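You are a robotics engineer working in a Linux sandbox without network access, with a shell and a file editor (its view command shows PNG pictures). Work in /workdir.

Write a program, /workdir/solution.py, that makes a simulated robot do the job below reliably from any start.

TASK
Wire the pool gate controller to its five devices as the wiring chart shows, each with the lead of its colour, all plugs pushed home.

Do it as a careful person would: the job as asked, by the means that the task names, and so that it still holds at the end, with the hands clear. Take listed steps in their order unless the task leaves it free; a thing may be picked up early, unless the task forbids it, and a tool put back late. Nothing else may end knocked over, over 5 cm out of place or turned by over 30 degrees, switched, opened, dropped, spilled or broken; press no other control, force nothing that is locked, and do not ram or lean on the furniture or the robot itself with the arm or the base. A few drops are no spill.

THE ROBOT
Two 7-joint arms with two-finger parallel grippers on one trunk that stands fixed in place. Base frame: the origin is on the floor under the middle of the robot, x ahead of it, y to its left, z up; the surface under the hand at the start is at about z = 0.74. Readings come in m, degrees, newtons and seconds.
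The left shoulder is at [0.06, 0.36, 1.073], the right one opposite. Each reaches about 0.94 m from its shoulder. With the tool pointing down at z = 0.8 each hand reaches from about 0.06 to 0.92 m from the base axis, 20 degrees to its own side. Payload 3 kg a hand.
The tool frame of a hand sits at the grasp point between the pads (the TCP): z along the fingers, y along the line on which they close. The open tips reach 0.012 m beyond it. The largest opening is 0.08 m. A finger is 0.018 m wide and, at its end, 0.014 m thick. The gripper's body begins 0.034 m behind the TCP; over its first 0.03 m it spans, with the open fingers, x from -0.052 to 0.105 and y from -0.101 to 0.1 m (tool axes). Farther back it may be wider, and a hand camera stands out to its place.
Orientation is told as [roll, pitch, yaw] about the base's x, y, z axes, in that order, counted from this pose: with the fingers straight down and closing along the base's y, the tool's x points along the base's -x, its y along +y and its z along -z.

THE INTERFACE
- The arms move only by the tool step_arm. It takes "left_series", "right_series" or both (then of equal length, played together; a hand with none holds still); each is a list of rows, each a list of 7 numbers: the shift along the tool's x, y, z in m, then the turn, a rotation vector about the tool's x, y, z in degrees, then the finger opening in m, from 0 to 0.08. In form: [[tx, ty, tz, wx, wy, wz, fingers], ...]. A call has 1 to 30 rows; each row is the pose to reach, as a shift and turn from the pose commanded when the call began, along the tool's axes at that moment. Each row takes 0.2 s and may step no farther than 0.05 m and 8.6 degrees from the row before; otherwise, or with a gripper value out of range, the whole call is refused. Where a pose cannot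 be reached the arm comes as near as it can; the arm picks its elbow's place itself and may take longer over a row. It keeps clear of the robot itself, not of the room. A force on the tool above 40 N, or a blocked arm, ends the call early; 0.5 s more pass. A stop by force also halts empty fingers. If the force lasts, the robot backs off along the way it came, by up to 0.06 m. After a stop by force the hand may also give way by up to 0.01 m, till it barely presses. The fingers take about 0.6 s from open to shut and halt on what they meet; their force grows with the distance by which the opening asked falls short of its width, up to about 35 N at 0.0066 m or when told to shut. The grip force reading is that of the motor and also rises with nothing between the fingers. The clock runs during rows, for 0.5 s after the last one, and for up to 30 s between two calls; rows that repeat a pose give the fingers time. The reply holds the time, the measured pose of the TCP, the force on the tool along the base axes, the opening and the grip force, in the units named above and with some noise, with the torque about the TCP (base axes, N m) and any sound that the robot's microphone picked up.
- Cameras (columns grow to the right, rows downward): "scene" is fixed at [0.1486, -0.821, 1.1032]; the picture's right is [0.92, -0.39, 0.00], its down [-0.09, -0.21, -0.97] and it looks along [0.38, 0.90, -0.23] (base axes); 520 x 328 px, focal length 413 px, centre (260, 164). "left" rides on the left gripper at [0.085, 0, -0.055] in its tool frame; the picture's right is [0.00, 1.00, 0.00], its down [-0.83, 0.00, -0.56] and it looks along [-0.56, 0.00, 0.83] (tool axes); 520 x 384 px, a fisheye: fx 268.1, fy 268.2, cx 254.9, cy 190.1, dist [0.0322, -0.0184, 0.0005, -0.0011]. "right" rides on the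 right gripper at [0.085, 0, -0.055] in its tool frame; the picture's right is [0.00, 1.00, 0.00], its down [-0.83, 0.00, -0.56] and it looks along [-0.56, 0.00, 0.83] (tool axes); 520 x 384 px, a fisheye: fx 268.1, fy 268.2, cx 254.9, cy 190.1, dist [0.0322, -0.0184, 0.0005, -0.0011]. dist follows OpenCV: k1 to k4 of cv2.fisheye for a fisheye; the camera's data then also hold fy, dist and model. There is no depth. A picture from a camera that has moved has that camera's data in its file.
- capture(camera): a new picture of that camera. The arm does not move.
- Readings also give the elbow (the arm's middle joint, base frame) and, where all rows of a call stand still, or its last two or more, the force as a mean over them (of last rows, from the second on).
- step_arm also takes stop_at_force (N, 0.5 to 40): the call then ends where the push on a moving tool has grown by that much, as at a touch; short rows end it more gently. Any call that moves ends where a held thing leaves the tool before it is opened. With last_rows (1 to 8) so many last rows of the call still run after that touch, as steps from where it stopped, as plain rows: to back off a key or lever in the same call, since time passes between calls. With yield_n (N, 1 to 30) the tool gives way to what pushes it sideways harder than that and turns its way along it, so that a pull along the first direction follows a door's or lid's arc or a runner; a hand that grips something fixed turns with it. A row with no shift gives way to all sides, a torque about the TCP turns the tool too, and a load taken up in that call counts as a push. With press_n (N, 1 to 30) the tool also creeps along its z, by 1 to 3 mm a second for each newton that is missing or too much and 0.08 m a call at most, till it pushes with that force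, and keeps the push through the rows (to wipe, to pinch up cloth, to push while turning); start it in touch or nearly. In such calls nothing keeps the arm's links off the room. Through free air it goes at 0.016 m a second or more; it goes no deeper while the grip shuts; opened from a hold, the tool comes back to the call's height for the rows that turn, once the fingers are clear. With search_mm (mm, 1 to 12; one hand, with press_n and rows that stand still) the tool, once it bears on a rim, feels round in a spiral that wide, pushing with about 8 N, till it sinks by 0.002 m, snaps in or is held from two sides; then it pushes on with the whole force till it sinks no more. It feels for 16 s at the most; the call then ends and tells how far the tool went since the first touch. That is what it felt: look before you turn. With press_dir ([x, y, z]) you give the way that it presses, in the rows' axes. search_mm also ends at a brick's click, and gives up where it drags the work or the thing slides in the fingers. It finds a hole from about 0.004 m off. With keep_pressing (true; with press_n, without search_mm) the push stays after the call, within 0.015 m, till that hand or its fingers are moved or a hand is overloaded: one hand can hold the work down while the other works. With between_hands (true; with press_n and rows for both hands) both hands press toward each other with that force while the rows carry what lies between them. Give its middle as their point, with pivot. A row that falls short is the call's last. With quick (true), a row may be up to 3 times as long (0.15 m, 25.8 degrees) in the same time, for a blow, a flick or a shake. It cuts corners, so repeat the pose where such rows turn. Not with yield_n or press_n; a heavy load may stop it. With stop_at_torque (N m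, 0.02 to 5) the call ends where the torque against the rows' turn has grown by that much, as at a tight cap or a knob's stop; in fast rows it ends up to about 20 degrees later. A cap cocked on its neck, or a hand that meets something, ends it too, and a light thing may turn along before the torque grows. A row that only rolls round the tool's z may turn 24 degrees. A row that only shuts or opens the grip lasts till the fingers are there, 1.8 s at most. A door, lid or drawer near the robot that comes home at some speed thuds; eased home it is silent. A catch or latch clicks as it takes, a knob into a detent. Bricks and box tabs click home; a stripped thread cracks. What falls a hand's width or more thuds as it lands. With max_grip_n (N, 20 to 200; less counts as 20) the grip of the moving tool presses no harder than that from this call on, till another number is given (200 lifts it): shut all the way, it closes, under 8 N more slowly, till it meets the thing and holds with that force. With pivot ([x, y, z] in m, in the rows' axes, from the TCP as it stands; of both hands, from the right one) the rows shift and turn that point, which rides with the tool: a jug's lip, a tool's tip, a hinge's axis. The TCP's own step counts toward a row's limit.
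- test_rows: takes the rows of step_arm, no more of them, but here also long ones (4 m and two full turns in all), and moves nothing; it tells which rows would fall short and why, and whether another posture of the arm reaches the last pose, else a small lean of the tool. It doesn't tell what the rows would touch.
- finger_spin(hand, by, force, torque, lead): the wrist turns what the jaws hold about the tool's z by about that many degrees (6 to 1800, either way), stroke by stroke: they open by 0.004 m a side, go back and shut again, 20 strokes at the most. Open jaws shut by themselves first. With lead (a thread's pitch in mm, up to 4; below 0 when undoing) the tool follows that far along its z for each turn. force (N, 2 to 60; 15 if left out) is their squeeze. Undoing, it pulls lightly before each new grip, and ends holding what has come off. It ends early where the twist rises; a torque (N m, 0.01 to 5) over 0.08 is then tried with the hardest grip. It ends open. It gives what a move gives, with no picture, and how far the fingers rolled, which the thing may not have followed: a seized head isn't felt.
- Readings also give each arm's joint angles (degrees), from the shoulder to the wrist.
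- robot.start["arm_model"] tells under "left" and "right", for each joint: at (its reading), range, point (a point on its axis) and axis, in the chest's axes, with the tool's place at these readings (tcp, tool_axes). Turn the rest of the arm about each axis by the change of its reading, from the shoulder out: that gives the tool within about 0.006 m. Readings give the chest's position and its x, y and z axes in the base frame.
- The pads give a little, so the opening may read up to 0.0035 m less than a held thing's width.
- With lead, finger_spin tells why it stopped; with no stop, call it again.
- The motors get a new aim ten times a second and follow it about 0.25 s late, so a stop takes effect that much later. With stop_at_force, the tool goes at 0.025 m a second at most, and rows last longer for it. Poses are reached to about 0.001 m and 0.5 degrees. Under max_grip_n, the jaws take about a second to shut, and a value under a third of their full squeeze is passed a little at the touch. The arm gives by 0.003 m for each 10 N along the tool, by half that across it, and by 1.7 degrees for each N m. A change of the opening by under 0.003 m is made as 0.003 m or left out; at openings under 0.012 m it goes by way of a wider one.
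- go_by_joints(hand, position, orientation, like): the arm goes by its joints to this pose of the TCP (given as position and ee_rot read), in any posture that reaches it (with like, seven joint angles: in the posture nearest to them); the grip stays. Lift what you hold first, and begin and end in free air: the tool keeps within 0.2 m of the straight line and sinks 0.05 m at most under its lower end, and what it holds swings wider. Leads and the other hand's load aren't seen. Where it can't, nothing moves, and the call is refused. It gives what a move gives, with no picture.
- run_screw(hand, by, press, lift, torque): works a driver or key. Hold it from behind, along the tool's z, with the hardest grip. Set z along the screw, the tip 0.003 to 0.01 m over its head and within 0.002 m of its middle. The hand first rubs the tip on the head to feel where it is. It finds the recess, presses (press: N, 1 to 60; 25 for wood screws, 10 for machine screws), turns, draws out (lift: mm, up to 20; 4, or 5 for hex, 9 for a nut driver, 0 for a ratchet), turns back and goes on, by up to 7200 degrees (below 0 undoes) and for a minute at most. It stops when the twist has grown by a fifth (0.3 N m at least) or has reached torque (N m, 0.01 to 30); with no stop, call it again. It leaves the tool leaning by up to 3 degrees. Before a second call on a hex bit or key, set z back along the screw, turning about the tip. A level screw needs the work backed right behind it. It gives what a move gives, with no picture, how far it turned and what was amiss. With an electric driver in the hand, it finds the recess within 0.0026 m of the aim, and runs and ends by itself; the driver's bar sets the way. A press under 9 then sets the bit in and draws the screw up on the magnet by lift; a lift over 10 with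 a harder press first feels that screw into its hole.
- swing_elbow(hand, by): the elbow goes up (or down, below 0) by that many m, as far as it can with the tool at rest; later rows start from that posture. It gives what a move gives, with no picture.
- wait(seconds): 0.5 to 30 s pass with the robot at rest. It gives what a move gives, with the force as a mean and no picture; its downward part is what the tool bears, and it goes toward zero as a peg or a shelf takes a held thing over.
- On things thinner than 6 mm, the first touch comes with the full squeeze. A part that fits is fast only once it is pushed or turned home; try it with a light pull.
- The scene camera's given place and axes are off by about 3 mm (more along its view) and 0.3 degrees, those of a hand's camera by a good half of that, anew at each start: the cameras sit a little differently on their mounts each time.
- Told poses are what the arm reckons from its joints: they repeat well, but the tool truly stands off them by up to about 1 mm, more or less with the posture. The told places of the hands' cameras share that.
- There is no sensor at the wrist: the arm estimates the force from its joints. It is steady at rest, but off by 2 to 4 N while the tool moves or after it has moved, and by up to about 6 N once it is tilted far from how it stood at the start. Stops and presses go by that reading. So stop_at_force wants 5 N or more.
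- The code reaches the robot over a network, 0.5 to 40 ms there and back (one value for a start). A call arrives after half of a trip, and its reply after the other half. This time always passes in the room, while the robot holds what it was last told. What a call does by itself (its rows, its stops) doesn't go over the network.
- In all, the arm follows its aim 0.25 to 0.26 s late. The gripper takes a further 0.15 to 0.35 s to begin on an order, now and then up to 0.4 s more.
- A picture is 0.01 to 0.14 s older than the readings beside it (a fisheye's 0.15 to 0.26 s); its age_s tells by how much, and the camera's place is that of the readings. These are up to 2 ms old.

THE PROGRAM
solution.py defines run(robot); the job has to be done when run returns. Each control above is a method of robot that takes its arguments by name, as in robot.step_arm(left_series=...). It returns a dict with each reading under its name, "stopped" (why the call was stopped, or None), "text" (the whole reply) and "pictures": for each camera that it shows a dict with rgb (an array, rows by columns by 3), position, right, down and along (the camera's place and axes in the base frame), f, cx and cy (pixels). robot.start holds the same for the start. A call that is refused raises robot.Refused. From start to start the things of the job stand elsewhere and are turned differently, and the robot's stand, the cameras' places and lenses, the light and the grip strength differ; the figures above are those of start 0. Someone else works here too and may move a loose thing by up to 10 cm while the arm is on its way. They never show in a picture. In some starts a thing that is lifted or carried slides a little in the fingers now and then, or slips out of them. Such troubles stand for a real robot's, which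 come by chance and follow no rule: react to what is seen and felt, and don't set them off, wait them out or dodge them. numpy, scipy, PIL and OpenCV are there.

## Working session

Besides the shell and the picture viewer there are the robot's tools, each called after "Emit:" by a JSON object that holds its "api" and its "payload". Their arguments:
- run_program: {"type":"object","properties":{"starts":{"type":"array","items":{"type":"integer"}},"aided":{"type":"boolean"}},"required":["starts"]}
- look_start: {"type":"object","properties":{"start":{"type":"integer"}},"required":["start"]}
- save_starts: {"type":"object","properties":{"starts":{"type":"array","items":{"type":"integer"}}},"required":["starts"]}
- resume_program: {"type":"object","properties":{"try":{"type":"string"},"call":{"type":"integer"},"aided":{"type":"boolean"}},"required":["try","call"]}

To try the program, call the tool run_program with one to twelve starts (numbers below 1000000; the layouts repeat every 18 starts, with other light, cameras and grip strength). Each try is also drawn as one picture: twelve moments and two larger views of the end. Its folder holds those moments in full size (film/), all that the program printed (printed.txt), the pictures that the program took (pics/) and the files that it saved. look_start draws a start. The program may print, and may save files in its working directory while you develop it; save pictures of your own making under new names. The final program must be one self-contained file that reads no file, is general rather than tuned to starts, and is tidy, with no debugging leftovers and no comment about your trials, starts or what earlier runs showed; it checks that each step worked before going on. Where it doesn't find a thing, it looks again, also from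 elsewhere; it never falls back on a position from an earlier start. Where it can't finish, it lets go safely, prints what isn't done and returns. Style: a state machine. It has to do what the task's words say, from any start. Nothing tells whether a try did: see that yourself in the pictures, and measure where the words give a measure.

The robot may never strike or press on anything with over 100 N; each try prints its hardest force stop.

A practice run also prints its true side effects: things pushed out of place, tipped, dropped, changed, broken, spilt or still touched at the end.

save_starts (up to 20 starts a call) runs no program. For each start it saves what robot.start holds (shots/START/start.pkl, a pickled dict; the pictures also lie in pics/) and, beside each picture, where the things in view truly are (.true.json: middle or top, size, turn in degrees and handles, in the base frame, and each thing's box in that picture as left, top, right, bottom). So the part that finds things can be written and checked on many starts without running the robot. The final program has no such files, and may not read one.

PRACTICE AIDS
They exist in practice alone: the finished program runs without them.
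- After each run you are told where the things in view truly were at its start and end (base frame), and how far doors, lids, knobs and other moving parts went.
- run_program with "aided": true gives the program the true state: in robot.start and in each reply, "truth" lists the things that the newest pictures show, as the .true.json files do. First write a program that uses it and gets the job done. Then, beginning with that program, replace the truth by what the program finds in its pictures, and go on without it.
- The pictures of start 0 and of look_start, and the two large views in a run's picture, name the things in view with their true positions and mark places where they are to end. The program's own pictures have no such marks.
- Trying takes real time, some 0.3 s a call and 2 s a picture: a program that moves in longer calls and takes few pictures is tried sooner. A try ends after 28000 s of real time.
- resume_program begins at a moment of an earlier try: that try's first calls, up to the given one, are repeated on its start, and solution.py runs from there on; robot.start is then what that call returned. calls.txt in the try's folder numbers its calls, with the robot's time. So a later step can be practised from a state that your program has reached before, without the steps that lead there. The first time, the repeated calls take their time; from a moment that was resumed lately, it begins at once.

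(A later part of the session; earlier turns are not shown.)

```bash
cd /workdir && cat src/e_plan.py
```

```text
# --------------------------------------------------------- choosing a hold

WORK_LEAN = 35.0
WORK_FACING = camera_ahead(WORK_LEAN, 0)
GRIP_BACK = 0.008
SHORT_REACH = 0.085
LEAD_SPAN = 0.46
LAY_RISE = 0.035
HOVER = 0.07
CARRY_X, CARRY_HEIGHT = -0.115, 0.095
SURE_MERIT, LEAST_MERIT = 1.7, 1.3


def block(low, high):
    """Points that fill a box given in mm."""
    return grid_of(*(np.linspace(a, b, (b - a) // 13 + 2) for a, b in zip(low, high))).reshape(-1, 3) / 1000


# The hand in the tool's axes: body, motor, camera and wrist, and one finger from its pad outwards.
HAND_POINTS = np.vstack([block((-21, -101, -100), (21, 101, -34)), block((-52, -16, -85), (-21, 16, -46)),
                         block((21, -16, -85), (105, 16, -62)), block((78, -16, -85), (105, 16, -49))]
                        + [[radius * heading(yaw) - back * UP for yaw in range(0, 360, 15)]
                           for back, radius in ((0.11, 0.09), (0.15, 0.09), (0.2, 0.07), (0.26, 0.07))])
FINGER_POINTS = np.array([[x, y * thickness, z] for x in (-9, 0, 9) for y in (0, 0.5, 1) for z, thickness in
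                          ((12, 14), (4, 14), (-4, 15), (-12, 18), (-23, 23), (-34, 26))]) / 1000


@functools.lru_cache(maxsize=None)
def finger_points(opening):
    finger = FINGER_POINTS + [0.0, opening / 2, 0.0]
    return np.vstack([finger, finger * [1, -1, 1]])


def tcp_height(lean, gap):
    """Height of the TCP at which the fingertips are `gap` over the table."""
    return gap + 0.012 * np.cos(np.radians(lean)) + 0.009 * np.sin(np.radians(lean))


def carrying(y):
    """The hand's pose as it carries a plug along the panel."""
    return np.array([CARRY_X, y, CARRY_HEIGHT]), WORK_FACING


class Relief:
    """Heights of the fixed things and the seated plugs, widened by a margin."""

    PITCH = 0.002
    X, Y = np.arange(-0.1, 0.08, PITCH), np.arange(-0.46, 0.46, PITCH)

    def __init__(self, seated, margin=0.005):
        self.height = np.zeros((len(self.X), len(self.Y)))
        for low, high in fixed_boxes(seated):
            inside = np.outer((self.X > low[0] - margin) & (self.X < high[0] + margin),
                              (self.Y > low[1] - margin) & (self.Y < high[1] + margin))
            self.height = np.maximum(self.height, inside * (high[2] + margin))

    def admits(self, place, facing, opening):
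        """Whether the hand can come straight down to a pose."""
        points = np.vstack([HAND_POINTS, finger_points(opening)]) @ facing.T + place
        cells = np.round((points[:, :2] - [self.X[0], self.Y[0]]) / self.PITCH).astype(int)
        return (points[:, 2] > self.height[tuple(np.clip(cells, 0, np.subtract(self.height.shape, 1)).T)]).all()


class Hold:
    """A way to take a lead, `reach` behind the middle of a plug's body.

    The jaws come down turned by `skew` from the lead, which lines up with
    them as they shut; with a skew near 180 the plug points back under the hand.
    """

    def __init__(self, plug, point, along, reach, skew, lean, gap, opening, cost):
        self.plug, self.reach, self.lean, self.gap, self.opening, self.cost = plug, reach, lean, gap, opening, cost
        self.yaw, self.backwards = round(wrap(along + skew)), abs(skew) > 90
        self.place, self.facing = np.r_[point[:2], tcp_height(lean, gap)], camera_ahead(lean, self.yaw)
        self.on_body = reach < BODY_HALF[0]
        self.arm, self.to_socket = None, False

    def onward(self):
        """Poses to which the arm has to get from this hold."""
        return [(self.place + HOVER * UP, self.facing)] + [carrying(self.place[1])] * self.to_socket

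    def laying(self, place, yaw):
        """The hand's pose when the plug it holds lies at a place."""
        return (np.r_[(place - self.reach * heading(yaw))[:2], self.place[2]],
                camera_ahead(self.lean, yaw + 180 * self.backwards))


def opening_for(width, span, skew, play):
    """Opening that passes a thing lying askew between jaws which come down `span` along it."""
    slant = np.radians(min(abs(skew), abs(180 - abs(skew))))
    return round(width / np.cos(slant) + span * np.tan(slant) + 2 * play, 3)


def body_holds(plug, reaches, leans, ways):
    return [Hold(plug, plug.points([-reach, 0, 0]), plug.yaw, reach, way + skew, lean, gap,
                 opening_for(0.015, 0.024, skew, play), abs(skew) / 40 + way / 400 + abs(lean - WORK_LEAN) / 100
                 + 30 * gap + 30 * (0.0065 - play) + 15 * abs(reach - GRIP_BACK))
            for reach, lean, way, skew, gap, play in itertools.product(
                reaches, leans, ways, (0, -8, 8, -16, 16), (0.0015, 0.006), (0.0065, 0.0035))]


def working_holds(plug):
    """Holds from which a plug can be pushed into its socket."""
    holds = body_holds(plug, [GRIP_BACK], [WORK_LEAN], [0])
    for hold in holds:
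        hold.to_socket = True
    return holds


def moving_holds(plug):
    """Holds, on the body or the cable, by which a plug can be brought elsewhere."""
    holds = body_holds(plug, [GRIP_BACK, -0.004], [WORK_LEAN, 15.0], [0, 180])
    run = np.cumsum(np.linalg.norm(np.diff([plug.place, *plug.cable], axis=0)[:, :2], axis=1))
    for k in range(2, len(plug.cable) - 2, 2):
        along = bearing(plug.cable[k - 2] - plug.cable[k + 2])
        cost = 0.2 + 4 * run[k] + 0.8 * (run[k] > SHORT_REACH)
        holds += [Hold(plug, plug.cable[k], along, run[k], way + skew, lean, 0.0008,
                       opening_for(0.0045, 0.008, skew, 0.005), cost + abs(skew) / 150 + way / 300)
                  for lean, way, skew in itertools.product((WORK_LEAN, 42.0), (0, 180), (0, -20, 20, -40, 40, -55, 55))]
    return [hold for hold in holds if plug.seen or hold.reach >= SHORT_REACH]


def off_band(x):
    """Distance from the strip of the table on which a plug is easy to take."""
    return np.maximum(np.abs(x + 0.17) - 0.04, 0)


class Scene:
    """The loose plugs that some pictures show, and the ways to take and lay them."""

    def __init__(self, pictures, seated, phantoms):
        self.plan, self.relief, self.plugs = Plan(pictures, seated), Relief(seated), []
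        self.seated, self.doubtful = set(seated), []
        for colour, (port, device, _) in CHART.items():
            sockets = [name for name in (device, port) if name not in seated]
            plugs = self._loose_plugs(colour, len(sockets), phantoms)
            plugs.sort(key=lambda plug: -plug.place[1] * SOCKETS[device][0])
            if len(plugs) < len(sockets):
                sockets.sort(key=lambda name: sum(abs(SOCKETS[name][0] - plug.place[1]) for plug in plugs))
            for plug, socket in zip(plugs, sockets):
                self.adopt(plug, socket)
        self.any_cable = np.max(list(self.plan.cables.values()), axis=0)
        self.foreign = {colour: np.max([layer for other, layer in self.plan.cables.items() if other != colour], axis=0)
                        for colour in TINTS}
        self.crowding = {colour: cv2.GaussianBlur(layer, (0, 0), 0.012 / Plan.PITCH)
                         for colour, layer in self.foreign.items()}

    def _loose_plugs(self, colour, count, phantoms):
        """The likeliest plugs of a colour; `phantoms` are those that a close look did not bear out."""
        def discount(plug):
            return 0.4 * sum(other.colour == colour and np.linalg.norm(other.place - plug.place) < 0.02
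                             for other in phantoms)

        found = sorted(((merit - discount(plug), plug) for merit, plug in self.plan.find_plugs(colour, count)),
                       key=lambda pair: -pair[0])[:count]
        if sum(merit > SURE_MERIT for merit, _ in found) < count:
            self.doubtful.append(colour)
        plugs = [plug for merit, plug in found if merit > LEAST_MERIT]
        if len(plugs) < count:
            for stand_in in filter(None, [self.plan.find_exit(colour)] + [plug for _, plug in found[len(plugs):]]):
                stand_in.seen = False
                return plugs + [stand_in]
        return plugs

    def adopt(self, plug, socket):
        """Enter a plug as the one for a socket, in place of an earlier sighting."""
        plug.socket, plug.cable = socket, self.plan.trace_cable(plug)
        plug.covered = sum((cover_along(picture, plug) for picture in self.plan.witnesses(plug.place, 1)), 0 * STATIONS)
        self.plugs = [plug] + [other for other in self.plugs
                               if other.colour != plug.colour or np.linalg.norm(other.place - plug.place) > 0.02]

    def _present(self, layer, place, yaw, along, across):
        """How surely, from 0 to 1, a layer shows something in a patch."""
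        points = place + np.array([[x, y, 0.0] for x in along for y in across]) @ np.array(
            [heading(yaw), heading(yaw + 90), UP])
        return np.clip(2.5 * self.plan.read(layer, points).max() - 0.5, 0, 1)

    def clutter(self, hold):
        """Cost of what the fingers would land on or catch."""
        plug, half = hold.plug, hold.opening / 2
        present = functools.partial(self._present, place=hold.place, yaw=hold.yaw, along=(-0.003, 0.0015, 0.006))
        beneath = np.outer([-1, 1], half + np.linspace(0.0, 0.015, 6)).ravel()
        cables = max(present(self.foreign[plug.colour] if hold.on_body else self.any_cable, across=beneath),
                     present(self.foreign[plug.colour], across=np.linspace(-half, half, 9)))
        cost = cables * (0.25 if hold.gap > 0.005 else 2.0)
        if hold.on_body:
            cost += 0.6 * plug.covered.max() + 3.4 * plug.covered[np.abs(STATIONS + hold.reach) < 0.013].max()
        else:
            cost += 3 * (1 - min(present(layers[plug.colour], across=[-0.002, 0.0, 0.002])
                                 for layers in (self.plan.cables, self.plan.grounded)))
        fingers = np.vstack([finger_points(hold.opening), finger_points(0.0)]) @ hold.facing.T + hold.place
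        for other in self.plugs:
            if other.seen and np.linalg.norm(other.place - hold.place) < 0.09 and not (other is plug and hold.on_body):
                own = (fingers - other.place) @ other.axes
                if min(box_distance(own, -BODY_HALF, BODY_HALF).min(),
                       box_distance(own, [-0.027, -0.004, -0.01], [0.026, 0.004, 0.004]).min()) < 0.0025:
                    cost += 4.0
        return cost

    def best_hold(self, holds, arms, extra=lambda hold: 0.0):
        """The cheapest of the holds that one of the arms can take, or None."""
        holds, best = sorted(holds, key=lambda hold: hold.cost), None
        for hold in holds:
            if best and hold.cost >= best.cost:
                break
            if not self.relief.admits(hold.place, hold.facing, hold.opening):
                continue
            hold.cost += self.clutter(hold) + extra(hold)
            if hold.reach >= SHORT_REACH:
                hold.cost += 3 * np.clip(1 - self.draw_end(hold)[1] / 0.04, 0, 1)
            if not best or hold.cost < best.cost:
                hold.arm = able_arm(arms, hold.place, hold.facing, hold.onward())
                best = hold if hold.arm else best
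        return best

    def anchors(self, plug):
        """The place at which a plug's lead is plugged in already, if there is one."""
        return [socket_place(name) for name in self.seated if SOCKETS[name][1] == plug.colour]

    def other_end(self, plug):
        """Where the other end of a plug's lead is, as far as is known."""
        loose = [other.place for other in self.plugs if other.colour == plug.colour and other.socket != plug.socket]
        return [*self.anchors(plug), *loose, plug.place - 0.3 * heading(plug.yaw)][0]

    def slack_to(self, plug, places, reach):
        """Cable to spare if the lead is held at these places, `reach` behind a plug."""
        return LEAD_SPAN - reach - sum(np.linalg.norm(places - anchor, axis=-1) for anchor in self.anchors(plug))

    def draw_end(self, hold):
        """Where to pull a cable that is held far from its plug, and how much that frees the plug."""
        start = hold.plug.place
        ends = grid_of(np.arange(-0.215, -0.1, 0.02), hold.place[1] + np.arange(-0.18, 0.19, 0.02),
                       hold.place[2] + LAY_RISE).reshape(-1, 3)
        pulled = np.maximum(np.linalg.norm(ends - start, axis=1) - hold.reach, 0)
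        landings = start + (ends - start) * (pulled / (pulled + hold.reach))[:, None]
        crowding = self.plan.read(self.crowding[hold.plug.colour], [start, *landings])
        gains = (off_band(start[0]) - off_band(landings[:, 0]) + 0.12 * (crowding[0] - crowding[1:])
                 + 0.7 * np.minimum(pulled, 0.06 if hold.plug.seen else 0.2)
                 - 0.12 * np.linalg.norm(ends - hold.place, axis=1)
                 + np.minimum(self.slack_to(hold.plug, ends, hold.reach), 0) * 3)
        return ends[np.argmax(gains)], gains.max()

    def _spots(self, hold, urge):
        """Places and yaws at which the held plug might be laid, the cheapest first, with their costs."""
        plug, hand, far_end = hold.plug, hold.arm.place, self.other_end(hold.plug)
        others = np.reshape([other.place for other in self.plugs if other.socket != plug.socket], (-1, 3))
        pivot = plug.cable[:50][-1] if len(plug.cable) > 20 else far_end
        spots = []
        for x, y, yaw in itertools.product(np.arange(-0.11, -0.225, -0.015), np.arange(-0.48, 0.49, 0.02),
                                           range(-100, 101, 20)):
            place = np.array([x, y, BODY_HALF[2]])
            rear, held = place - (hold.reach + 0.04) * heading(yaw), place - hold.reach * heading(yaw)
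            travel = np.linalg.norm(held - hand)
            if travel > 0.24 or rear[0] < -0.245 or self.slack_to(plug, rear, hold.reach + 0.02) < 0:
                continue
            trail = np.linspace(rear, pivot, 12)
            crowding = (3 * np.clip(1 - np.linalg.norm(others - place, axis=1) / 0.06, 0, 1).sum()
                        + 0.5 * np.clip(1 - np.linalg.norm(others[:, None] - trail, axis=2).min(1) / 0.03, 0, 1).sum()
                        + self._present(self.foreign[plug.colour], place, yaw,
                                        np.arange(-0.025, 0.026, 0.005), [-0.01, -0.005, 0, 0.005, 0.01]))
            strain = (0.35 * sum((wrap(yaw - bearing(rear - end)) / 90) ** 2 for end in (pivot, far_end))
                      + 3 * abs(np.linalg.norm(held - pivot) - np.linalg.norm(hand - pivot)))
            near_edge = 3 * max(0.0, -0.19 - rear[0]) + 15 * max(0.0, -0.185 - x) * (not self.anchors(plug))
            spots.append((crowding + strain + 4 * travel + near_edge + urge * abs(y - SOCKETS[plug.socket][0]),
                          place, yaw))
        return sorted(spots, key=lambda spot: spot[0])

    def lay_route(self, hold, arms, urge):
        """Poses that take the held plug to a free spot where one of the arms can take it.

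        `urge` is the cost of each metre between that spot and the plug's socket.
        Failing such a spot they bring it nearer to its socket; failing that too, None.
        """
        plug, arm, crowded = hold.plug, hold.arm, Relief(SOCKETS, 0.012)
        out = np.r_[min(arm.place[0], -0.11), arm.place[1:]], arm.facing
        spares, joints = [], np.array(arm.read("joint angles"))
        for cost, place, yaw in self._spots(hold, urge):
            end = hold.laying(place, yaw)
            route = [out, (end[0] + LAY_RISE * UP, end[1]), end]
            spin = turn_between(out[1], end[1])
            if (np.linalg.norm(spin) > 110 or not self.relief.admits(*end, hold.opening) or not all(
                    self.relief.admits(out[0] + share * (route[1][0] - out[0]), turn_by(share * spin) @ out[1], 0.015)
                    for share in (0.25, 0.5, 0.75))):
                continue
            ready = working_holds(Plug(plug.colour, place, turn("z", yaw)))[0]
            if (crowded.admits(ready.place, ready.facing, ready.opening)
                    and able_arm(arms, ready.place, ready.facing, ready.onward())
                    and arm.reaches(*end) and arm.follow(route, joints) is not None):
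                return route
            spares.append((cost + 10 * abs(place[1] - SOCKETS[plug.socket][0]) + abs(yaw) / 100, route))
        return next((route for _, route in sorted(spares, key=lambda spare: spare[0])
                     if arm.reaches(*route[-1]) and arm.follow(route, joints) is not None), None)


def able_arm(arms, place, facing, onward=()):
    """The arm that reaches a pose and can go on from it; the one on that side if both do."""
    return next((arm for arm in sorted(arms, key=lambda arm: -arm.side * place[1])
                 if arm.reaches(place, facing, onward)), None)


def is_free(plug, relief, arms=None):
    """Whether the fixed things leave room for a working hold on a plug, by one of `arms` if given."""
    return any(relief.admits(hold.place, hold.facing, hold.opening)
               and (arms is None or able_arm(arms, hold.place, hold.facing, hold.onward()))
               for hold in working_holds(plug)[::4])
```

```bash
cd /workdir && sed -n 300,335p src/f_job.py; cat src/c_arm.py; diff src_039/f_job.py src/f_job.py; nproc; ls
```

```text
        """Look at the plug from close above and settle on a hold."""
        arm, planned, plug = self.arm, self.hold, self.hold.plug
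        self.failed.append(planned)
        self.make_room((planned.place, planned.facing), (socket_place(self.socket), WORK_FACING))
        self.approach(planned.place + HOVER * UP, planned.facing, 0.06,
                      arm.posture(planned.place, planned.facing, planned.onward()), stop_at_force=14)
        close = Picture(arm.look())
        self.pictures.append(close)
        self.close_looks += 1
        self.scene = Scene(self.pictures, self.seated, self.phantoms)
        if planned.reach < SHORT_REACH:
            fitted, support = fit_plug([close], plug, np.array([4, 4, 0.3, 0.5, 0.5, 8]), (0.008, 0.003, 0.001))
            if support + colour_share(close, fitted) > 0.8:
                plug = fitted
            else:
                self.phantoms.append(plug)
                require(not planned.on_body, "the plug is not where it seemed to be")
        self.failed.pop()
        self.scene.adopt(plug, self.socket)
        self.hold = self.best_hold(self.scene, plug, self.purpose, [arm], planned)
        if not self.hold:
            self.failed.append(planned)
        elif self.hold.cost < planned.cost + 1.2 or self.close_looks > 1:
            return self.grasp
        return self.survey if self.close_looks > 1 else self.choose

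    def grasp(self):
        """Close the jaws on the plug or on its cable."""
        arm, hold = self.arm, self.hold
        self.failed.append(hold)
        require(arm.glide((hold.place + HOVER * UP, hold.facing), (hold.place + 0.02 * UP, hold.facing),
                          opening=hold.opening, hold=2), "no way down to the plug")
        arm.glide(*[(hold.place + over * UP, hold.facing) for over in (0.003, 0.001, 0.0)],
                  stride=0.005, stop_at_force=9)
        require(arm.place[2] < hold.place[2] + 0.004, "a finger came down on something")
        width = arm.grip(0.0, GENTLE_GRIP)


class Trouble(Exception):
    """A move did not go as planned."""


class Arm:
    """Moves one hand and keeps track of the pose last commanded."""

    def __init__(self, robot, hand):
        self.robot, self.hand, self.side = robot, hand, SIDE[hand]
        self.reply, self.frame, self.heard = robot.start, Frame(), set()
        self.opening = min(0.08, self.read("grip_width"))
        self.place, self.facing = self.measured()
        self.settle(np.zeros(6), self.frame)

    def settle(self, mount, frame):
        """Work in `frame` from now on, with this correction for the camera's mount."""
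        self.place = frame.from_base(self.frame.to_base(self.place))
        self.facing = frame.axes.T @ self.frame.axes @ self.facing
        self.mount, self.frame, self.chain = mount, frame, Chain(self.robot.start, self.hand, frame)
        self._reachable = {}

    def read(self, name):
        return self.reply[f"{self.hand}_{name}"]

    def measured(self):
        return (self.frame.from_base(self.read("position")),
                self.frame.axes.T @ turn("xyz", self.read("ee_rot")) @ TOOL_DOWN)

    def force(self):
        return self.read("force") @ self.frame.axes

    def posture(self, place, facing, onward=()):
        """Working joint angles for a pose, from which the arm can go on through more poses; else None."""
        for wrist in (0.0, 90.0, -90.0):
            joints = self.chain.solve(place, facing, ELBOW_OUT + np.eye(7)[6] * wrist, WORK_LOW, WORK_HIGH, ELBOW_OUT)
            if self.follow(onward, joints) is not None:
                return joints
        return None

    def follow(self, poses, joints):
        """Joint angles after gliding from `joints` through some poses, or None if a joint runs out."""
        for place, facing in poses:
            joints = None if joints is None else self.chain.solve(place, facing, joints, WORK_LOW, WORK_HIGH)
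        return joints

    def reaches(self, place, facing, onward=()):
        key = len(onward), *np.round(np.r_[place / 0.02, facing[:, 1:].ravel() / 0.12]).astype(int)
        if key not in self._reachable:
            self._reachable[key] = self.posture(place, facing, onward) is not None
        return self._reachable[key]

    def swing(self, place, facing, joints=None, splits=3):
        """Go to a pose in free air by the joints, keeping near the straight line."""
        joints = self.posture(place, facing) if joints is None else joints
        if joints is None:
            return self.glide((place, facing))
        now, line = np.array(self.read("joint angles")), place - self.place
        way = np.array([self.chain.forward(q)[0] for q in np.linspace(now, joints, 9)]) - self.place
        share = np.clip(way @ line / max(line @ line, 1e-9), 0, 1)
        if splits and np.linalg.norm(way - share[:, None] * line, axis=1).max() > 0.03:
            middle, (low, high) = self.place + line / 2, self.chain.limits.T
            between = self.chain.forward((now + joints) / 2)[1]
            halfway = self.chain.solve(middle, between, (now + joints) / 2, low + 4, high - 4)
            if halfway is not None:
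                return (self.swing(middle, between, halfway, splits - 1)
                        and self.swing(place, facing, joints, splits - 1))
        angles = Rotation.from_matrix(self.frame.axes @ facing @ TOOL_DOWN).as_euler("xyz", degrees=True)
        try:
            self.reply = self._call("go_by_joints", hand=self.hand, position=self.frame.to_base(place).tolist(),
                                    orientation=angles.tolist(), like=joints.tolist())
        except self.robot.Refused:
            return self.glide((place, facing))
        return self._arrived(place, facing)

    def glide(self, *poses, stride=0.04, twist=7.0, opening=None, hold=0, **options):
        """Go straight through (place, orientation) poses; tell whether the last was reached."""
        self.opening = self.opening if opening is None else opening
        path = [(self.place, self.facing)]
        for place, facing in poses:
            begin, first = path[-1]
            shift, spin = place - begin, turn_between(first, facing)
            count = int(np.ceil(max(np.linalg.norm(shift) / stride, np.linalg.norm(spin) / twist, 1)))
            path += [(begin + shift * k / count, turn_by(spin * k / count) @ first) for k in range(1, count + 1)]
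        path = path[1:] + path[-1:] * hold
        for part in (path[k:k + 30] for k in range(0, len(path), 30)):
            rows = [np.r_[(place - self.place) @ self.facing, turn_between(self.facing, facing) @ self.facing,
                          self.opening].tolist() for place, facing in part]
            self.reply = self._call("step_arm", **{f"{self.hand}_series": rows}, **options)
            if not self._arrived(*part[-1], pressed="press_n" in options):
                return False
        return True

    def tow(self, poses, force):
        """Go slowly through poses with a lead in the jaws; give way where it twice holds the hand back."""
        for pose in poses:
            begin, stop = self.place, None
            while not self.glide(pose, stride=0.025, stop_at_force=force):
                if not self.reply["stopped"] and self.swing(*pose):
                    break
                if "force" not in (self.reply["stopped"] or ""):
                    return False
                if stop and (np.linalg.norm(self.place - stop[0])
                             + np.linalg.norm(turn_between(self.facing, stop[1])) / 1000) < 0.015:
                    way = begin - self.place
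                    self.shift(way * min(1.0, 0.05 / max(np.linalg.norm(way), 1e-9)), stride=0.02)
                    return False
                stop = self.place, self.facing
        return True

    def shift(self, by, **options):
        return self.glide((self.place + by, self.facing), **options)

    def grip(self, opening, force=200):
        self.glide(opening=opening, hold=2, max_grip_n=force)
        return self.read("grip_width")

    def press(self, direction, force, *poses, hold=6, **options):
        self.glide(*poses, hold=hold, press_n=force, press_dir=(direction @ self.facing).tolist(), **options)

    def look(self):
        self.reply = self._call("wait", seconds=0.5)
        self.place, self.facing = self.measured()
        picture = self._call("capture", camera=self.hand)["pictures"][self.hand]
        return View(picture, self.hand, self.read("grip_width"), self.mount, self.frame)

    def _call(self, control, **arguments):
        reply = getattr(self.robot, control)(**arguments)
        for line in reply.get("text", "").splitlines():
            if line.startswith("heard"):
                self.heard |= {sound for sound in ("snap", "pop") if sound in line}
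        return reply

    def _arrived(self, place, facing, pressed=False):
        at, now = self.measured()
        there = (not self.reply["stopped"] and np.linalg.norm(at - place) < 0.004
                 and np.linalg.norm(turn_between(now, facing)) < 3)
        self.place, self.facing = (place, facing) if there and not pressed else (at, now)
        return there


def camera_at(eye, facing):
    """Tool pose that puts the camera at `eye`."""
    return eye - facing @ LENS_AT, facing


def outlook(y, height=0.27):
    """Tool pose from which the camera sees the table from its edge to the panel."""
    return camera_at(np.array([-0.2, y, height]), camera_behind(-10, 0))
8a9
> BRINK = TABLE_EDGE + 0.025
9a11,13
> MOST_ACTIONS = 80
> # The first squeeze in newtons, and the widest opening at which it has a plug and nothing else.
> GENTLE_GRIP, CLEAN_WIDTH = 20, 0.0151
12d15
< MOST_ACTIONS = 80
65c68
<         self.hold, self.purpose, self.socket, self.held = None, None, None, None
---
>         self.hold, self.purpose, self.socket, self.held, self.felt_level = None, None, None, None, False
177c180
<         """First bring out the plugs that lie too near the panel, then plug in the easiest."""
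---
>         """First move the plugs that lie too near the table's edge or the panel, then plug in the easiest."""
187c190,192
<             if not hold or hold.cost > 1.0 or not is_free(plug, Relief(SOCKETS), self.servers[plug.socket]):
---
>             may_fall = plug.place[0] < BRINK and not scene.anchors(plug)
>             easy = hold and hold.cost <= 1.0 and is_free(plug, Relief(SOCKETS), self.servers[plug.socket])
>             if may_fall or not easy:
188a194
>                 wait = -1.0 if may_fall else wait + 1.2 * (not stuck) + 2 * (plug.place[0] + 0.25)
190c196
<                     options.append((wait + hold.cost + 1.2 * (not stuck) + 2 * (plug.place[0] + 0.25), "move", hold))
---
>                     options.append((wait + hold.cost, "move", hold))
209c215
<         self.pushes = self.turns = 0
---
>         self.pushes, self.turns, self.felt_level = 0, 0, False
329c335
<         width = arm.grip(0.0)
---
>         width = arm.grip(0.0, GENTLE_GRIP)
333c339,342
<         if self.purpose == "plug in" and abs(width - 0.0142) < 0.0015:
---
>         # The full squeeze would wedge a cable that lies between finger and plug hard against the table.
>         if width < CLEAN_WIDTH:
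>             width = arm.grip(0.0)
>         if self.purpose == "plug in" and 0.0127 < width < CLEAN_WIDTH:
415,416c424,429
<             return self.withdraw
<         if CHART[colour][2] == "flat" and not tip_is_level(picture, plug):
---
>             # A picture can mislead, so at every third doubt the light push is left to tell.
>             self.tries["doubt", self.socket] += 1
>             if self.tries["doubt", self.socket] % 3:
>                 return self.withdraw
>             plug = plug or guess
>         if CHART[colour][2] == "flat" and not (self.felt_level or tip_is_level(picture, plug)):
477c490
<             if "snap" in arm.heard and gap < 0.0018:
---
>             if "snap" in arm.heard and gap < 0.0018 + 0.0004 * min(self.tries["reseat", name], 3):
511c524
<         tip = self.held.points([BODY_HALF[0] + tip_length(self.held.colour) + 0.001, 0.0, 0.0])
---
>         tip = self.held.points([BODY_HALF[0] + tip_length(self.held.colour) + 0.003, 0.0, 0.0])
523a537,548
>     def take_tip(self, place, facing):
>         """Close the other hand on the held tip and tell its width; try again if the jaws meet the body or nothing."""
>         helper = self.other()
>         for _ in range(3):
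>             helper.grip(0.034)
>             require(helper.glide((place, facing), stride=0.015), "no way to the plug's tip")
>             width = helper.grip(0.0)
>             if 0.005 < width < 0.0125:
>                 return width
>             place = place + facing[:, 2] * (0.004 if width <= 0.005 else -0.004)
>         return None
> 
534,536c559,563
<         require(helper.swing(*ready, joints) and helper.glide(opening=0.034, hold=2)
<                 and helper.glide(take, stride=0.015), "no way to the plug's tip")
<         if 0.005 < helper.grip(0.0) < 0.011:
---
>         require(helper.swing(*ready, joints), "no way to the plug's tip")
>         width = self.take_tip(*take)
>         if width and width > 0.0095:
>             self.felt_level = True
>         elif width:
538c565
<             helper.glide((take[0], take[1] @ turn("z", 90 * helper.side)))
---
>             helper.glide((helper.place, helper.facing @ turn("z", 90 * helper.side)))
2
aims.py
aims2.py
aims3.py
aimset.pk
aimset.pkl
aimtruth.pkl
cal.pkl
cand.pkl
ch119.py
crop.py
dev.py
dev2.py
e0.py
e1.py
e2.py
e3.py
ed.py
exp1.py
fl.py
fm.py
gaps.py
gaptruth.pkl
geo.py
kin.py
lastpic.py
ld.py
lg.py
lib0.py
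mk.sh
mont.py
noop.py
ov.py
p1.py
p2.py
p3.py
p4.py
p5.py
pics
pitchres.pkl
pp.pkl
pr_e.pkl
pr_f.pkl
pr_fe.pkl
pr_fea.pkl
pr_feab.pkl
pr_feabc.pkl
pr_feabcj.pkl
pr_feabj.pkl
pr_x.pkl
r36.pkl
rs.py
rs2.py
runs
seq.py
seq2.py
shots
solution.py
src
src_017
src_020
src_026
src_027
src_033
src_034
src_036
src_037
src_039
src_049
src_050
st.py
start0
surv.py
sv.py
t1.py
t10.py
t11.py
t12.py
t13.py
t14.py
t15.py
t16.py
t17.py
t18.py
t19.py
t2.py
t20.py
t21.py
t22.py
t23.py
t24.py
t25.py
t26.py
t27.py
t28.py
t29.py
t3.py
t30.py
t31.py
t32.py
t33.py
t34.py
t35.py
t36.py
t4.py
t40.py
t5.py
t6.py
t7.py
t8.py
t9.py
v
w1.py
w2.py
w3.py
w4.py
w5.py
w6.py
x1.py
x2.py
x2.sh
x2b.py
xg.py
xp.py
xr.py
```

```bash
cd /workdir && cat xg.py ch119.py surv.py seq.py; ls -d runs/* 2>/dev/null | tail -30; ls -d */ | head -50
```

```text
import sys
body=sys.argv[1].replace(';;','\n    ')
open('solution.py','w').write('''
import numpy as np
def run(robot):
    H='left' if robot.start['left_position'][2]<robot.start['right_position'][2] else 'right'
    def show(r):
        print(r['clock'],r[H+'_position'],r[H+'_ee_rot'],'F',r[H+'_force'],'w',r[H+'_grip_width'],r[H+'_grip_force'],(r['stopped'] or '')[:90],[l for l in r['text'].split('\\n') if l.startswith(('heard','stops'))]); return r
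    def G(*ws,**k): return show(robot.step_arm(**{H+'_series':[[0,0,0,0,0,0,w] for w in ws]},**k))
    def S(d,w,**k): return show(robot.step_arm(**{H+'_series':[[*d,0,0,0,w]]},**k))
    '''+body+'\n')
from surv import *
run='049_start119'; fr,m=fcal(run)
class R(FakeRobot): Refused=RuntimeError
j=Job(R(11))
for h,a in j.arms.items(): a.settle(m[h],fr)
for name in SOCKETS: j.servers[name]=[arm for arm in j.arms.values() if all(arm.reaches(working_place(seated_plug(name, out)), WORK_FACING) for out in (-0.01, 0.06))]
seat={301:['exit button'],340:['exit button','network box'],514:['exit button','network box','card reader','READER','gate strike','EXIT']}
for g in surveys(run,520):
    c=g[-1].call
    if c not in (144,192,236,264,340,514): continue
    j.seated={n:True for n in seat.get(c,[])}; j.tries.clear()
    j.scene=Scene([Picture(v) for v in g],j.seated,[]); j.choose(); h=j.hold
    print(c,[(p.place[:2]*1000).round().tolist() for p in j.scene.plugs if p.colour=='red'],j.purpose,h and (h.plug.colour,h.plug.socket,h.reach,h.yaw,round(h.cost,2),h.arm.hand))
    if j.purpose=='move' and h.reach<SHORT_REACH:
        a=h.arm; a.place,a.facing=h.place+LAY_RISE*UP,h.facing; a.reply=dict(a.reply); a.reply[a.hand+'_joint angles']=a.posture(h.place,h.facing,h.onward()).tolist()
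        r=j.scene.lay_route(h,j.servers[h.plug.socket],1.0); print('   ->',r and ((r[-1][0]*1000).round(),round(bearing(r[-1][1][:,2]))))
from aims import *
def surveys(run,upto=10**9):
    "groups of outlook pictures"
    fr,m=fcal(run); P=fpics(run); L=[l.split() for l in open(f'runs/{run}/calls.txt')]
    G=[]; cur=[]
    for c,p in list(zip([int(w[0]) for w in L if w[3]=='capture'],P))[8:]:
        if c>upto: break
        pos=fr.from_base(json.load(open(p[2]))['position'])
        if abs(pos[0]+0.2)<0.01 and pos[2]>0.2:
            v=fview(p,0.06,m[p[1]],fr); v.call=c; cur.append(v)
        elif cur: G.append(cur); cur=[]
    return G+[cur]*bool(cur)
if __name__=='__main__':
    ims=[]
    for g in surveys(sys.argv[1],int(sys.argv[2])):
        pl=Plan([Picture(v) for v in g[:3]],[]); ims.append(label(draw_plan(pl,[],0.66),g[-1].call))
    ims+=[ims[0]*0]*(-len(ims)%3)
    cv2.imwrite('v/a.png',np.vstack([np.hstack([cv2.copyMakeBorder(x,0,2,0,2,0) for x in ims[i:i+3]]) for i in range(0,len(ims),3)]))
import sys
L=[l.split() for l in open(f'runs/{sys.argv[1]}/calls.txt')]
t=0; out=''; row=[]; n0=1
for w in L:
    n=int(w[0]); d=float(w[1])-t; t=float(w[1]); k=w[3]
    if k=='wait': continue
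    if k=='capture':
        if sum(x[0]!='g' for x in row)>=3: print(n0,' '.join(row))
        row=[]; n0=n+1; continue
    row.append(('g' if k[0]=='g' else '')+f'{d:.1f}')
runs/044_start107
runs/045_start79
runs/046_start90
runs/047_start81
runs/048_start78
runs/049_start103
runs/049_start106
runs/049_start109
runs/049_start110
runs/049_start111
runs/049_start112
runs/049_start113
runs/049_start114
runs/049_start115
runs/049_start116
runs/049_start118
runs/049_start119
runs/050_start112
runs/050_start119
runs/050_start120
runs/050_start122
runs/050_start123
runs/050_start125
runs/050_start126
runs/050_start127
runs/050_start129
runs/050_start130
runs/050_start135
runs/050_start137
runs/051_start129
pics/
runs/
shots/
src/
src_017/
src_020/
src_026/
src_027/
src_033/
src_034/
src_036/
src_037/
src_039/
src_049/
src_050/
start0/
v/
```

```bash
cd /workdir && for r in runs/039_* runs/049_* runs/050_*; do echo "== $r $(wc -l < $r/calls.txt) calls"; grep -v '^$' $r/printed.txt | sort | uniq -c | sort -rn | cut -c1-110 | head -8; done
```

```text
== runs/039_start100 556 calls
      1 All ten plugs are home.
== runs/039_start101 1521 calls
      4 grasp: the jaws closed on more than the lead
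      1 carry: the plug did not come along
      1 All ten plugs are home.
== runs/039_start102 580 calls
      1 All ten plugs are home.
== runs/039_start104 661 calls
      1 aim: the plug has slipped out
      1 All ten plugs are home.
== runs/039_start105 911 calls
      1 lay: the lead did not come along
      1 lay: no free spot for the plug
      1 All ten plugs are home.
== runs/039_start107 1199 calls
      1 lay: the lead did not come along
      1 grasp: the lead did not come up
      1 grasp: the jaws closed on nothing
      1 All ten plugs are home.
== runs/039_start108 1083 calls
      1 carry: the plug did not come along
      1 All ten plugs are home.
== runs/039_start117 712 calls
      1 grasp: the lead did not come up
      1 grasp: the jaws closed on nothing
      1 All ten plugs are home.
== runs/039_start92 1117 calls
      4 grasp: the jaws closed on nothing
      1 lay: the lead did not come along
      1 All ten plugs are home.
== runs/039_start95 1076 calls
      3 grasp: the jaws closed on nothing
      1 stretch: the plug did not come along
      1 carry: the plug did not come along
      1 All ten plugs are home.
== runs/039_start96 1077 calls
      1 grasp: the jaws closed on more than the lead
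      1 All ten plugs are home.
== runs/039_start97 1051 calls
      2 grasp: the lead did not come up
      2 grasp: the jaws closed on nothing
      1 take: the plug is not where it seemed to be
      1 All ten plugs are home.
== runs/049_start103 612 calls
      1 All ten plugs are home.
== runs/049_start106 709 calls
      1 All ten plugs are home.
== runs/049_start109 929 calls
      1 lay: the lead did not come along
      1 All ten plugs are home.
== runs/049_start110 645 calls
      1 All ten plugs are home.
== runs/049_start111 2415 calls
      7 grasp: the jaws closed on more than the lead
      1 lay: the lead did not come along
      1 grasp: a finger came down on something
      1 Not plugged in: red lead at power supply, yellow lead at network box
== runs/049_start112 2597 calls
      3 grasp: the jaws closed on more than the lead
      1 Not plugged in: red lead at power supply, blue lead at card reader
== runs/049_start113 698 calls
      1 grasp: the jaws closed on more than the lead
      1 All ten plugs are home.
== runs/049_start114 1050 calls
      2 grasp: the jaws closed on more than the lead
      1 reseat: the jaws closed on nothing
      1 All ten plugs are home.
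== runs/049_start115 824 calls
      1 lay: the lead did not come along
      1 All ten plugs are home.
== runs/049_start116 924 calls
      2 grasp: a finger came down on something
      1 All ten plugs are home.
== runs/049_start118 564 calls
      1 All ten plugs are home.
== runs/049_start119 824 calls
      1 Not plugged in: red lead at power supply, red lead at POWER
== runs/050_start112 771 calls
      1 All ten plugs are home.
== runs/050_start119 988 calls
      1 grasp: the jaws closed on more than the lead
      1 All ten plugs are home.
== runs/050_start120 900 calls
      1 carry: the plug did not come along
      1 Not plugged in: orange lead at gate strike, orange lead at STRIKE
== runs/050_start122 652 calls
      1 All ten plugs are home.
== runs/050_start123 2049 calls
      2 grasp: the lead did not come up
      1 Not plugged in: red lead at POWER
== runs/050_start125 889 calls
      1 All ten plugs are home.
== runs/050_start126 682 calls
      1 All ten plugs are home.
== runs/050_start127 1280 calls
      1 lay: the lead did not come along
      1 lay: no free spot for the plug
      1 All ten plugs are home.
== runs/050_start129 2539 calls
      8 grasp: the jaws closed on more than the lead
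      2 grasp: a finger came down on something
      2 carry: the plug did not come along
      1 take: the plug is not where it seemed to be
      1 grasp: the jaws closed on nothing
      1 Not plugged in: red lead at POWER, orange lead at STRIKE
== runs/050_start130 2136 calls
      9 grasp: the jaws closed on more than the lead
      2 reseat: the jaws closed on nothing
      2 lay: the lead did not come along
      2 grasp: the jaws closed on nothing
      1 take: the plug is not where it seemed to be
      1 stretch: the plug did not come along
      1 grasp: a finger came down on something
      1 Not plugged in: orange lead at STRIKE
== runs/050_start135 814 calls
      1 All ten plugs are home.
== runs/050_start137 791 calls
      1 grasp: the lead did not come up
      1 All ten plugs are home.
```

```bash
cd /workdir && ls runs/050_start129 runs/050_start129/pics | head -30; sed -n 125,150p runs/050_start129/calls.txt; cat aims.py fm.py; head -c 1500 runs/051_start129/printed.txt
```

```text
runs/050_start129:
calls.txt
film
film.png
pics
printed.txt
solution.py

runs/050_start129/pics:
000_left.json
000_left.png
000_right.json
000_right.png
000_scene.json
000_scene.png
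004_left.json
004_left.png
007_right.json
007_right.png
018_left.json
018_left.png
022_left.json
022_left.png
025_left.json
025_left.png
030_right.json
030_right.png
034_right.json
034_right.png
037_right.json
125 216.0 s go_by_joints
126 220.9 s step_arm
127 221.9 s wait
128 222.0 s capture
129 225.7 s step_arm
130 228.1 s go_by_joints
131 230.8 s go_by_joints
132 235.5 s step_arm
133 236.5 s wait
134 236.5 s capture
135 240.1 s step_arm
136 241.8 s step_arm
137 243.3 s step_arm
138 244.6 s step_arm
139 245.6 s step_arm
140 246.3 s go_by_joints
141 247.3 s wait
142 247.3 s capture
143 249.1 s step_arm
144 251.3 s go_by_joints
145 252.3 s wait
146 252.3 s capture
147 254.1 s go_by_joints
148 255.5 s go_by_joints
149 256.5 s wait
150 256.5 s capture
from fl import *
def tool_of(v,fr):
    facing=fr.axes.T@(LENS_AXES.T@v.told_axes).T
    return fr.from_base(v.told_place)-facing@LENS_AT,facing
def aim_views(run):
    fr,m=fcal(run); P=fpics(run); L=[l.split() for l in open(f'runs/{run}/calls.txt')]
    out=[]
    for c,p in zip([int(w[0]) for w in L if w[3]=='capture'],P):
        d=json.load(open(p[2])); pos=fr.from_base(d['position'])
        if not(0.1<pos[2]<0.17 and -0.05<pos[0]<0.02): continue
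        v=fview(p,0.0143,m[p[1]],fr); t,f=tool_of(v,fr)
        name=min(SOCKETS,key=lambda n:abs(SOCKETS[n][0]-t[1]))
        if abs(t[2]-0.059)>0.012 or abs(SOCKETS[name][0]-t[1])>0.008 or abs(t[0]+0.054)>0.012 or abs(f[1,2])>0.15: continue
        h=plug_in_jaws(SOCKETS[name][1]); v.call=c
        out.append((v,name,Plug(h.colour,t+f@h.place,f@h.axes)))
    return out
if __name__=='__main__':
    import multiprocessing as mp
    def job(a):
        v,name,g=a; pic=Picture(v); p=sight_held(pic,g)
        q=p or g
        return f"{v.call} {name[:8]} mean{v.rgb.mean():.0f} {'NONE' if p is None else np.r_[(p.place-g.place)*1000,p.pitch-g.pitch].round(1)} share{colour_share(pic,q):.2f} cov{cover_along(pic,q)[STATIONS>0.004].mean():.2f}"
    A=aim_views(sys.argv[1])[:int(sys.argv[2])]
    with mp.Pool(4) as p: print('\n'.join(p.map(job,A)))
# fm.py RUN call,call,... [crop r0,r1,c0,c1] [scale] [per row]
from fl import *
run=sys.argv[1]; P=fpics(run)
L=[l.split() for l in open(f'runs/{run}/calls.txt')]
M=dict(zip([int(w[0]) for w in L if w[3]=='capture'],P))
r0,r1,c0,c1=map(int,sys.argv[3].split(',')) if len(sys.argv)>3 else (0,384,0,520)
sc=float(sys.argv[4]) if len(sys.argv)>4 else 1; n=int(sys.argv[5]) if len(sys.argv)>5 else 3
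im=[label(cv2.resize(cv2.imread(M[int(c)][2][:-5]+'.png')[r0:r1,c0:c1],None,fx=sc,fy=sc,interpolation=cv2.INTER_CUBIC),c) for c in sys.argv[2].split(',')]
im+=[im[0]*0]*(-len(im)%n)
cv2.imwrite('v/a.png',np.vstack([np.hstack(im[i:i+n]) for i in range(0,len(im),n)]))
243.5 [0.6302, -0.2417, 0.7551] [-0.2, 35.3, -77.9] F [0.7, 3.5, -0.7] w 0.0204 21.2  []
244.6 [0.6302, -0.2417, 0.7551] [-0.2, 35.3, -77.9] F [0.6, 3.6, -0.6] w 0.0199 41.8  []
246.1 [0.6302, -0.2417, 0.7551] [-0.2, 35.3, -77.9] F [0.8, 3.4, -0.7] w 0.0281 0.2  []
247.7 [0.6302, -0.2417, 0.7551] [-0.2, 35.3, -77.9] F [0.8, 3.3, -0.6] w 0.0199 43.8  []
```

```bash
cd /workdir && python3 xg.py "G(0,0,0,max_grip_n=200);;robot.capture(camera=H)" && python3 fm.py 050_start129 134 0,384,0,520 2 1
```

```text
(no output)
```

Emit:
{"api": "resume_program", "payload": {"try": "050_start129", "call": 136}}

```text
start 129: the program ran to its end; ended at 243 s after 2 calls; force stops 0; side effects: pg orange lead b is still touched; picture: runs/052_start129/film.png
truly, at the start (base frame, m): blue gate lead middle [0.725, 0.032, 0.744]; blue plug middle [0.716, 0.318, 0.747], turned 3.0 degrees; blue plug middle [0.717, -0.252, 0.747], turned -173.0 degrees; red gate lead middle [0.665, -0.056, 0.744]; red plug middle [0.695, 0.228, 0.748], turned -5.0 degrees; red plug middle [0.636, -0.34, 0.747], turned 174.0 degrees; green gate lead middle [0.546, -0.088, 0.743]; green plug middle [0.518, 0.199, 0.747], turned 6.0 degrees; green plug middle [0.577, -0.374, 0.747], turned -174.0 degrees; orange gate lead middle [0.719, 0.104, 0.745]; orange plug middle [0.696, 0.387, 0.747], turned 3.0 degrees; orange plug middle [0.734, -0.18, 0.747], turned -179.0 degrees; yellow gate lead middle [0.679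, 0.217, 0.743]; yellow plug middle [0.629, 0.5, 0.747], turned 10.0 degrees; yellow plug middle [0.743, -0.061, 0.75], turned -166.0 degrees
truly, at the end (base frame, m): blue gate lead middle [0.692, 0.026, 0.744]; blue plug middle [0.716, 0.311, 0.747], turned -14.0 degrees; blue plug middle [0.717, -0.259, 0.747], turned -166.0 degrees; red gate lead middle [0.537, 0.079, 0.745]; red plug middle [0.585, 0.318, 0.747], turned -58.0 degrees; red plug middle [0.609, -0.191, 0.747], turned -163.0 degrees; green gate lead middle [0.546, -0.088, 0.743]; green plug middle [0.518, 0.199, 0.747], turned 6.0 degrees; green plug middle [0.577, -0.374, 0.747], turned -174.0 degrees; orange gate lead middle [0.676, -0.072, 0.744]; orange plug middle [0.685, 0.21, 0.748], turned -179.0 degrees; orange plug middle [0.629, -0.236, 0.751], turned -168.0 degrees; yellow gate lead middle [0.537, 0.343, 0.743]; yellow plug middle [0.66, 0.541, 0.747], turned -56.0 degrees; yellow plug middle [0.631, 0.118, 0.747], turned -143.0 degrees
243.3 [0.6302, -0.2417, 0.7552] [-0.2, 35.3, -77.9] F [0.8, 3.4, -0.6] w 0.0199 43.3  []
```

View /workdir/v/a.png

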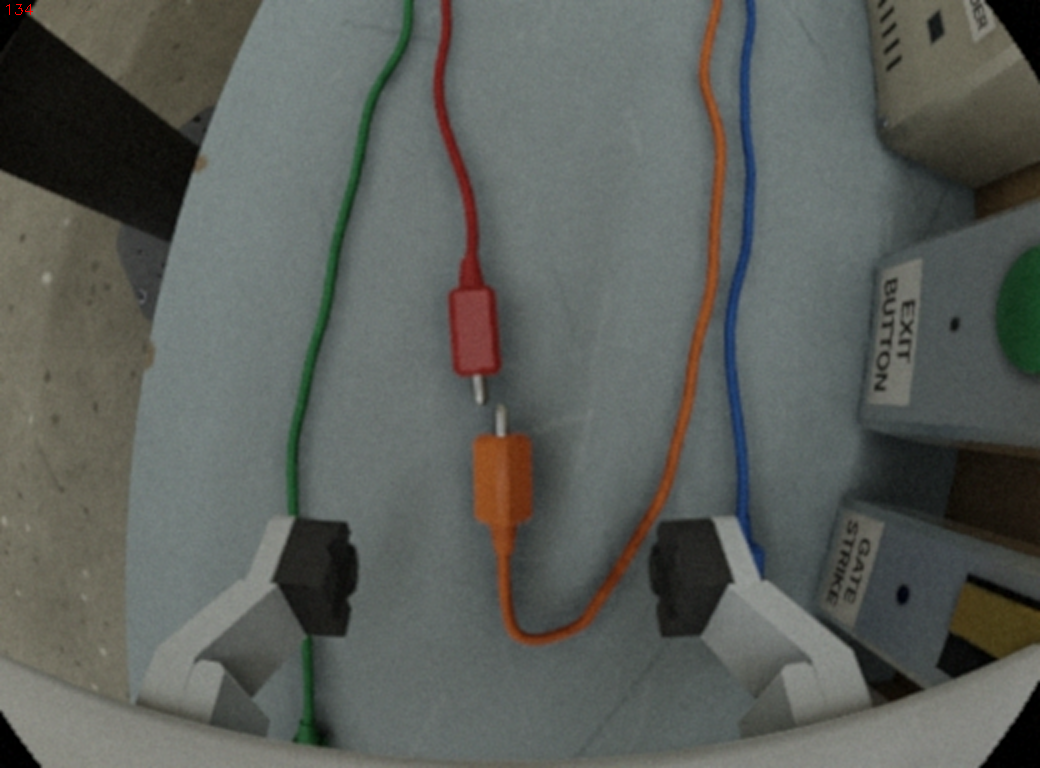

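```bash
cd /workdir && python3 xg.py "G(0,0,0,max_grip_n=20);;G(.028,.028,.028);;S((0,0.012,0),.028);;G(0,0,0,max_grip_n=20);;G(.028,.028,.028);;S((0,-0.012,0),.028);;G(0,0,0,max_grip_n=20);;G(.028,.028,.028);;S((0,-0.012,0),.028);;G(0,0,0,max_grip_n=20);;G(.028,.028,.028);;S((0,0.012,0),.028);;G(0,0,0,max_grip_n=20);;G(0,0,max_grip_n=200);;robot.capture(camera=H)"
```

```text
(no output)
```

Emit:
{"api": "resume_program", "payload": {"try": "050_start129", "call": 136}}

```text
start 129: the program ran to its end; ended at 260 s after 15 calls; force stops 0; side effects: pg orange lead b is still touched; picture: runs/053_start129/film.png
truly, at the start (base frame, m): blue gate lead middle [0.725, 0.032, 0.744]; blue plug middle [0.716, 0.318, 0.747], turned 3.0 degrees; blue plug middle [0.717, -0.252, 0.747], turned -173.0 degrees; red gate lead middle [0.665, -0.056, 0.744]; red plug middle [0.695, 0.228, 0.748], turned -5.0 degrees; red plug middle [0.636, -0.34, 0.747], turned 174.0 degrees; green gate lead middle [0.546, -0.088, 0.743]; green plug middle [0.518, 0.199, 0.747], turned 6.0 degrees; green plug middle [0.577, -0.374, 0.747], turned -174.0 degrees; orange gate lead middle [0.719, 0.104, 0.745]; orange plug middle [0.696, 0.387, 0.747], turned 3.0 degrees; orange plug middle [0.734, -0.18, 0.747], turned -179.0 degrees; yellow gate lead middle [0.679, 0.217, 0.743]; yellow plug middle [0.629, 0.5, 0.747], turned 10.0 degrees; yellow plug middle [0.743, -0.061, 0.75], turned -166.0 degrees
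truly, at the end (base frame, m): blue gate lead middle [0.692, 0.027, 0.744]; blue plug middle [0.716, 0.311, 0.747], turned -14.0 degrees; blue plug middle [0.717, -0.259, 0.747], turned -166.0 degrees; red gate lead middle [0.537, 0.079, 0.745]; red plug middle [0.585, 0.318, 0.747], turned -58.0 degrees; red plug middle [0.612, -0.191, 0.747], turned -160.0 degrees; green gate lead middle [0.546, -0.088, 0.743]; green plug middle [0.518, 0.199, 0.747], turned 6.0 degrees; green plug middle [0.577, -0.374, 0.747], turned -174.0 degrees; orange gate lead middle [0.678, -0.072, 0.744]; orange plug middle [0.685, 0.21, 0.747], turned -179.0 degrees; orange plug middle [0.628, -0.234, 0.751], turned -167.0 degrees; yellow gate lead middle [0.537, 0.343, 0.743]; yellow plug middle [0.66, 0.541, 0.747], turned -56.0 degrees; yellow plug middle [0.631, 0.118, 0.747], turned -143.0 degrees
243.5 [0.6302, -0.2417, 0.7551] [-0.2, 35.3, -77.9] F [0.7, 3.5, -0.7] w 0.0204 21.2  []
245.0 [0.6302, -0.2417, 0.7551] [-0.2, 35.3, -77.9] F [0.8, 3.5, -0.7] w 0.0283 0.0  []
245.7 [0.6419, -0.2399, 0.7557] [-0.2, 35.3, -77.9] F [-0.6, 2.3, -2.0] w 0.0283 0.2  []
247.7 [0.642, -0.2394, 0.7556] [-0.2, 35.3, -78.1] F [-1.2, 2.6, -1.8] w 0.0197 21.1  []
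249.2 [0.642, -0.2394, 0.7556] [-0.2, 35.3, -78.1] F [-1.2, 2.7, -2.0] w 0.0278 0.0  []
249.9 [0.6298, -0.2414, 0.7552] [-0.2, 35.3, -78.0] F [1.0, 4.7, -2.3] w 0.0278 0.0  []
251.6 [0.6299, -0.2415, 0.7551] [-0.2, 35.3, -78.1] F [1.2, 4.6, -2.4] w 0.0204 20.8  []
253.1 [0.6299, -0.2414, 0.7555] [-0.2, 35.3, -78.1] F [0.7, 4.7, -2.4] w 0.0283 0.0  []
253.8 [0.6184, -0.2446, 0.7557] [-0.1, 35.2, -78.0] F [1.9, 4.0, -0.7] w 0.0283 0.0  []
255.6 [0.6184, -0.2445, 0.7557] [-0.1, 35.3, -78.0] F [1.4, 3.9, -1.1] w 0.0202 20.9  []
257.1 [0.6184, -0.2445, 0.7557] [-0.1, 35.3, -78.0] F [1.8, 4.0, -0.9] w 0.0283 0.0  []
257.8 [0.63, -0.2414, 0.7558] [-0.2, 35.3, -78.1] F [-0.9, 2.7, -1.6] w 0.0283 0.0  []
259.5 [0.6302, -0.2417, 0.7556] [-0.2, 35.3, -78.1] F [-0.7, 2.9, -1.3] w 0.0202 20.7  []
260.4 [0.6302, -0.2417, 0.7556] [-0.2, 35.3, -78.1] F [-0.8, 2.9, -1.3] w 0.0199 41.1  []
```

```bash
cd /workdir && grep -n "def camera_ahead" -A8 src/a_base.py && python3 xg.py "c,s=np.cos(np.radians(35)),np.sin(np.radians(35)); ax=np.array([c,0,s]); up=np.array([s,0,-c]);;def R(d,a,w): return show(robot.step_arm(**{H+'_series':[[*(up*d*k),*(ax*a*k),w] for k in (0.34,0.67,1)]}));;G(0,0,0,max_grip_n=20);;G(.026,.026,.026);;R(0.004,10,.026);;G(0,0,0,max_grip_n=20);;G(.026,.026,.026);;R(0,-20,.026);;G(0,0,0,max_grip_n=20);;G(.026,.026,.026);;R(0.003,-6,.026);;G(0,0,0,max_grip_n=20);;G(.026,.026,.026);;R(0,16,.026);;R(0,16,.026);;G(0,0,0,max_grip_n=20);;robot.capture(camera=H)"
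```

```text
67:def camera_ahead(lean, yaw):
68-    """Fingers lean towards `yaw`; the camera leads and looks down."""
69-    return camera_behind(lean, yaw) @ turn("z", 180)
70-
71-
72-class Frame:
73-    """An upright frame, given by its place and turn in the base frame."""
74-
75-    def __init__(self, x=0.0, y=0.0, z=0.0, yaw=0.0):
```

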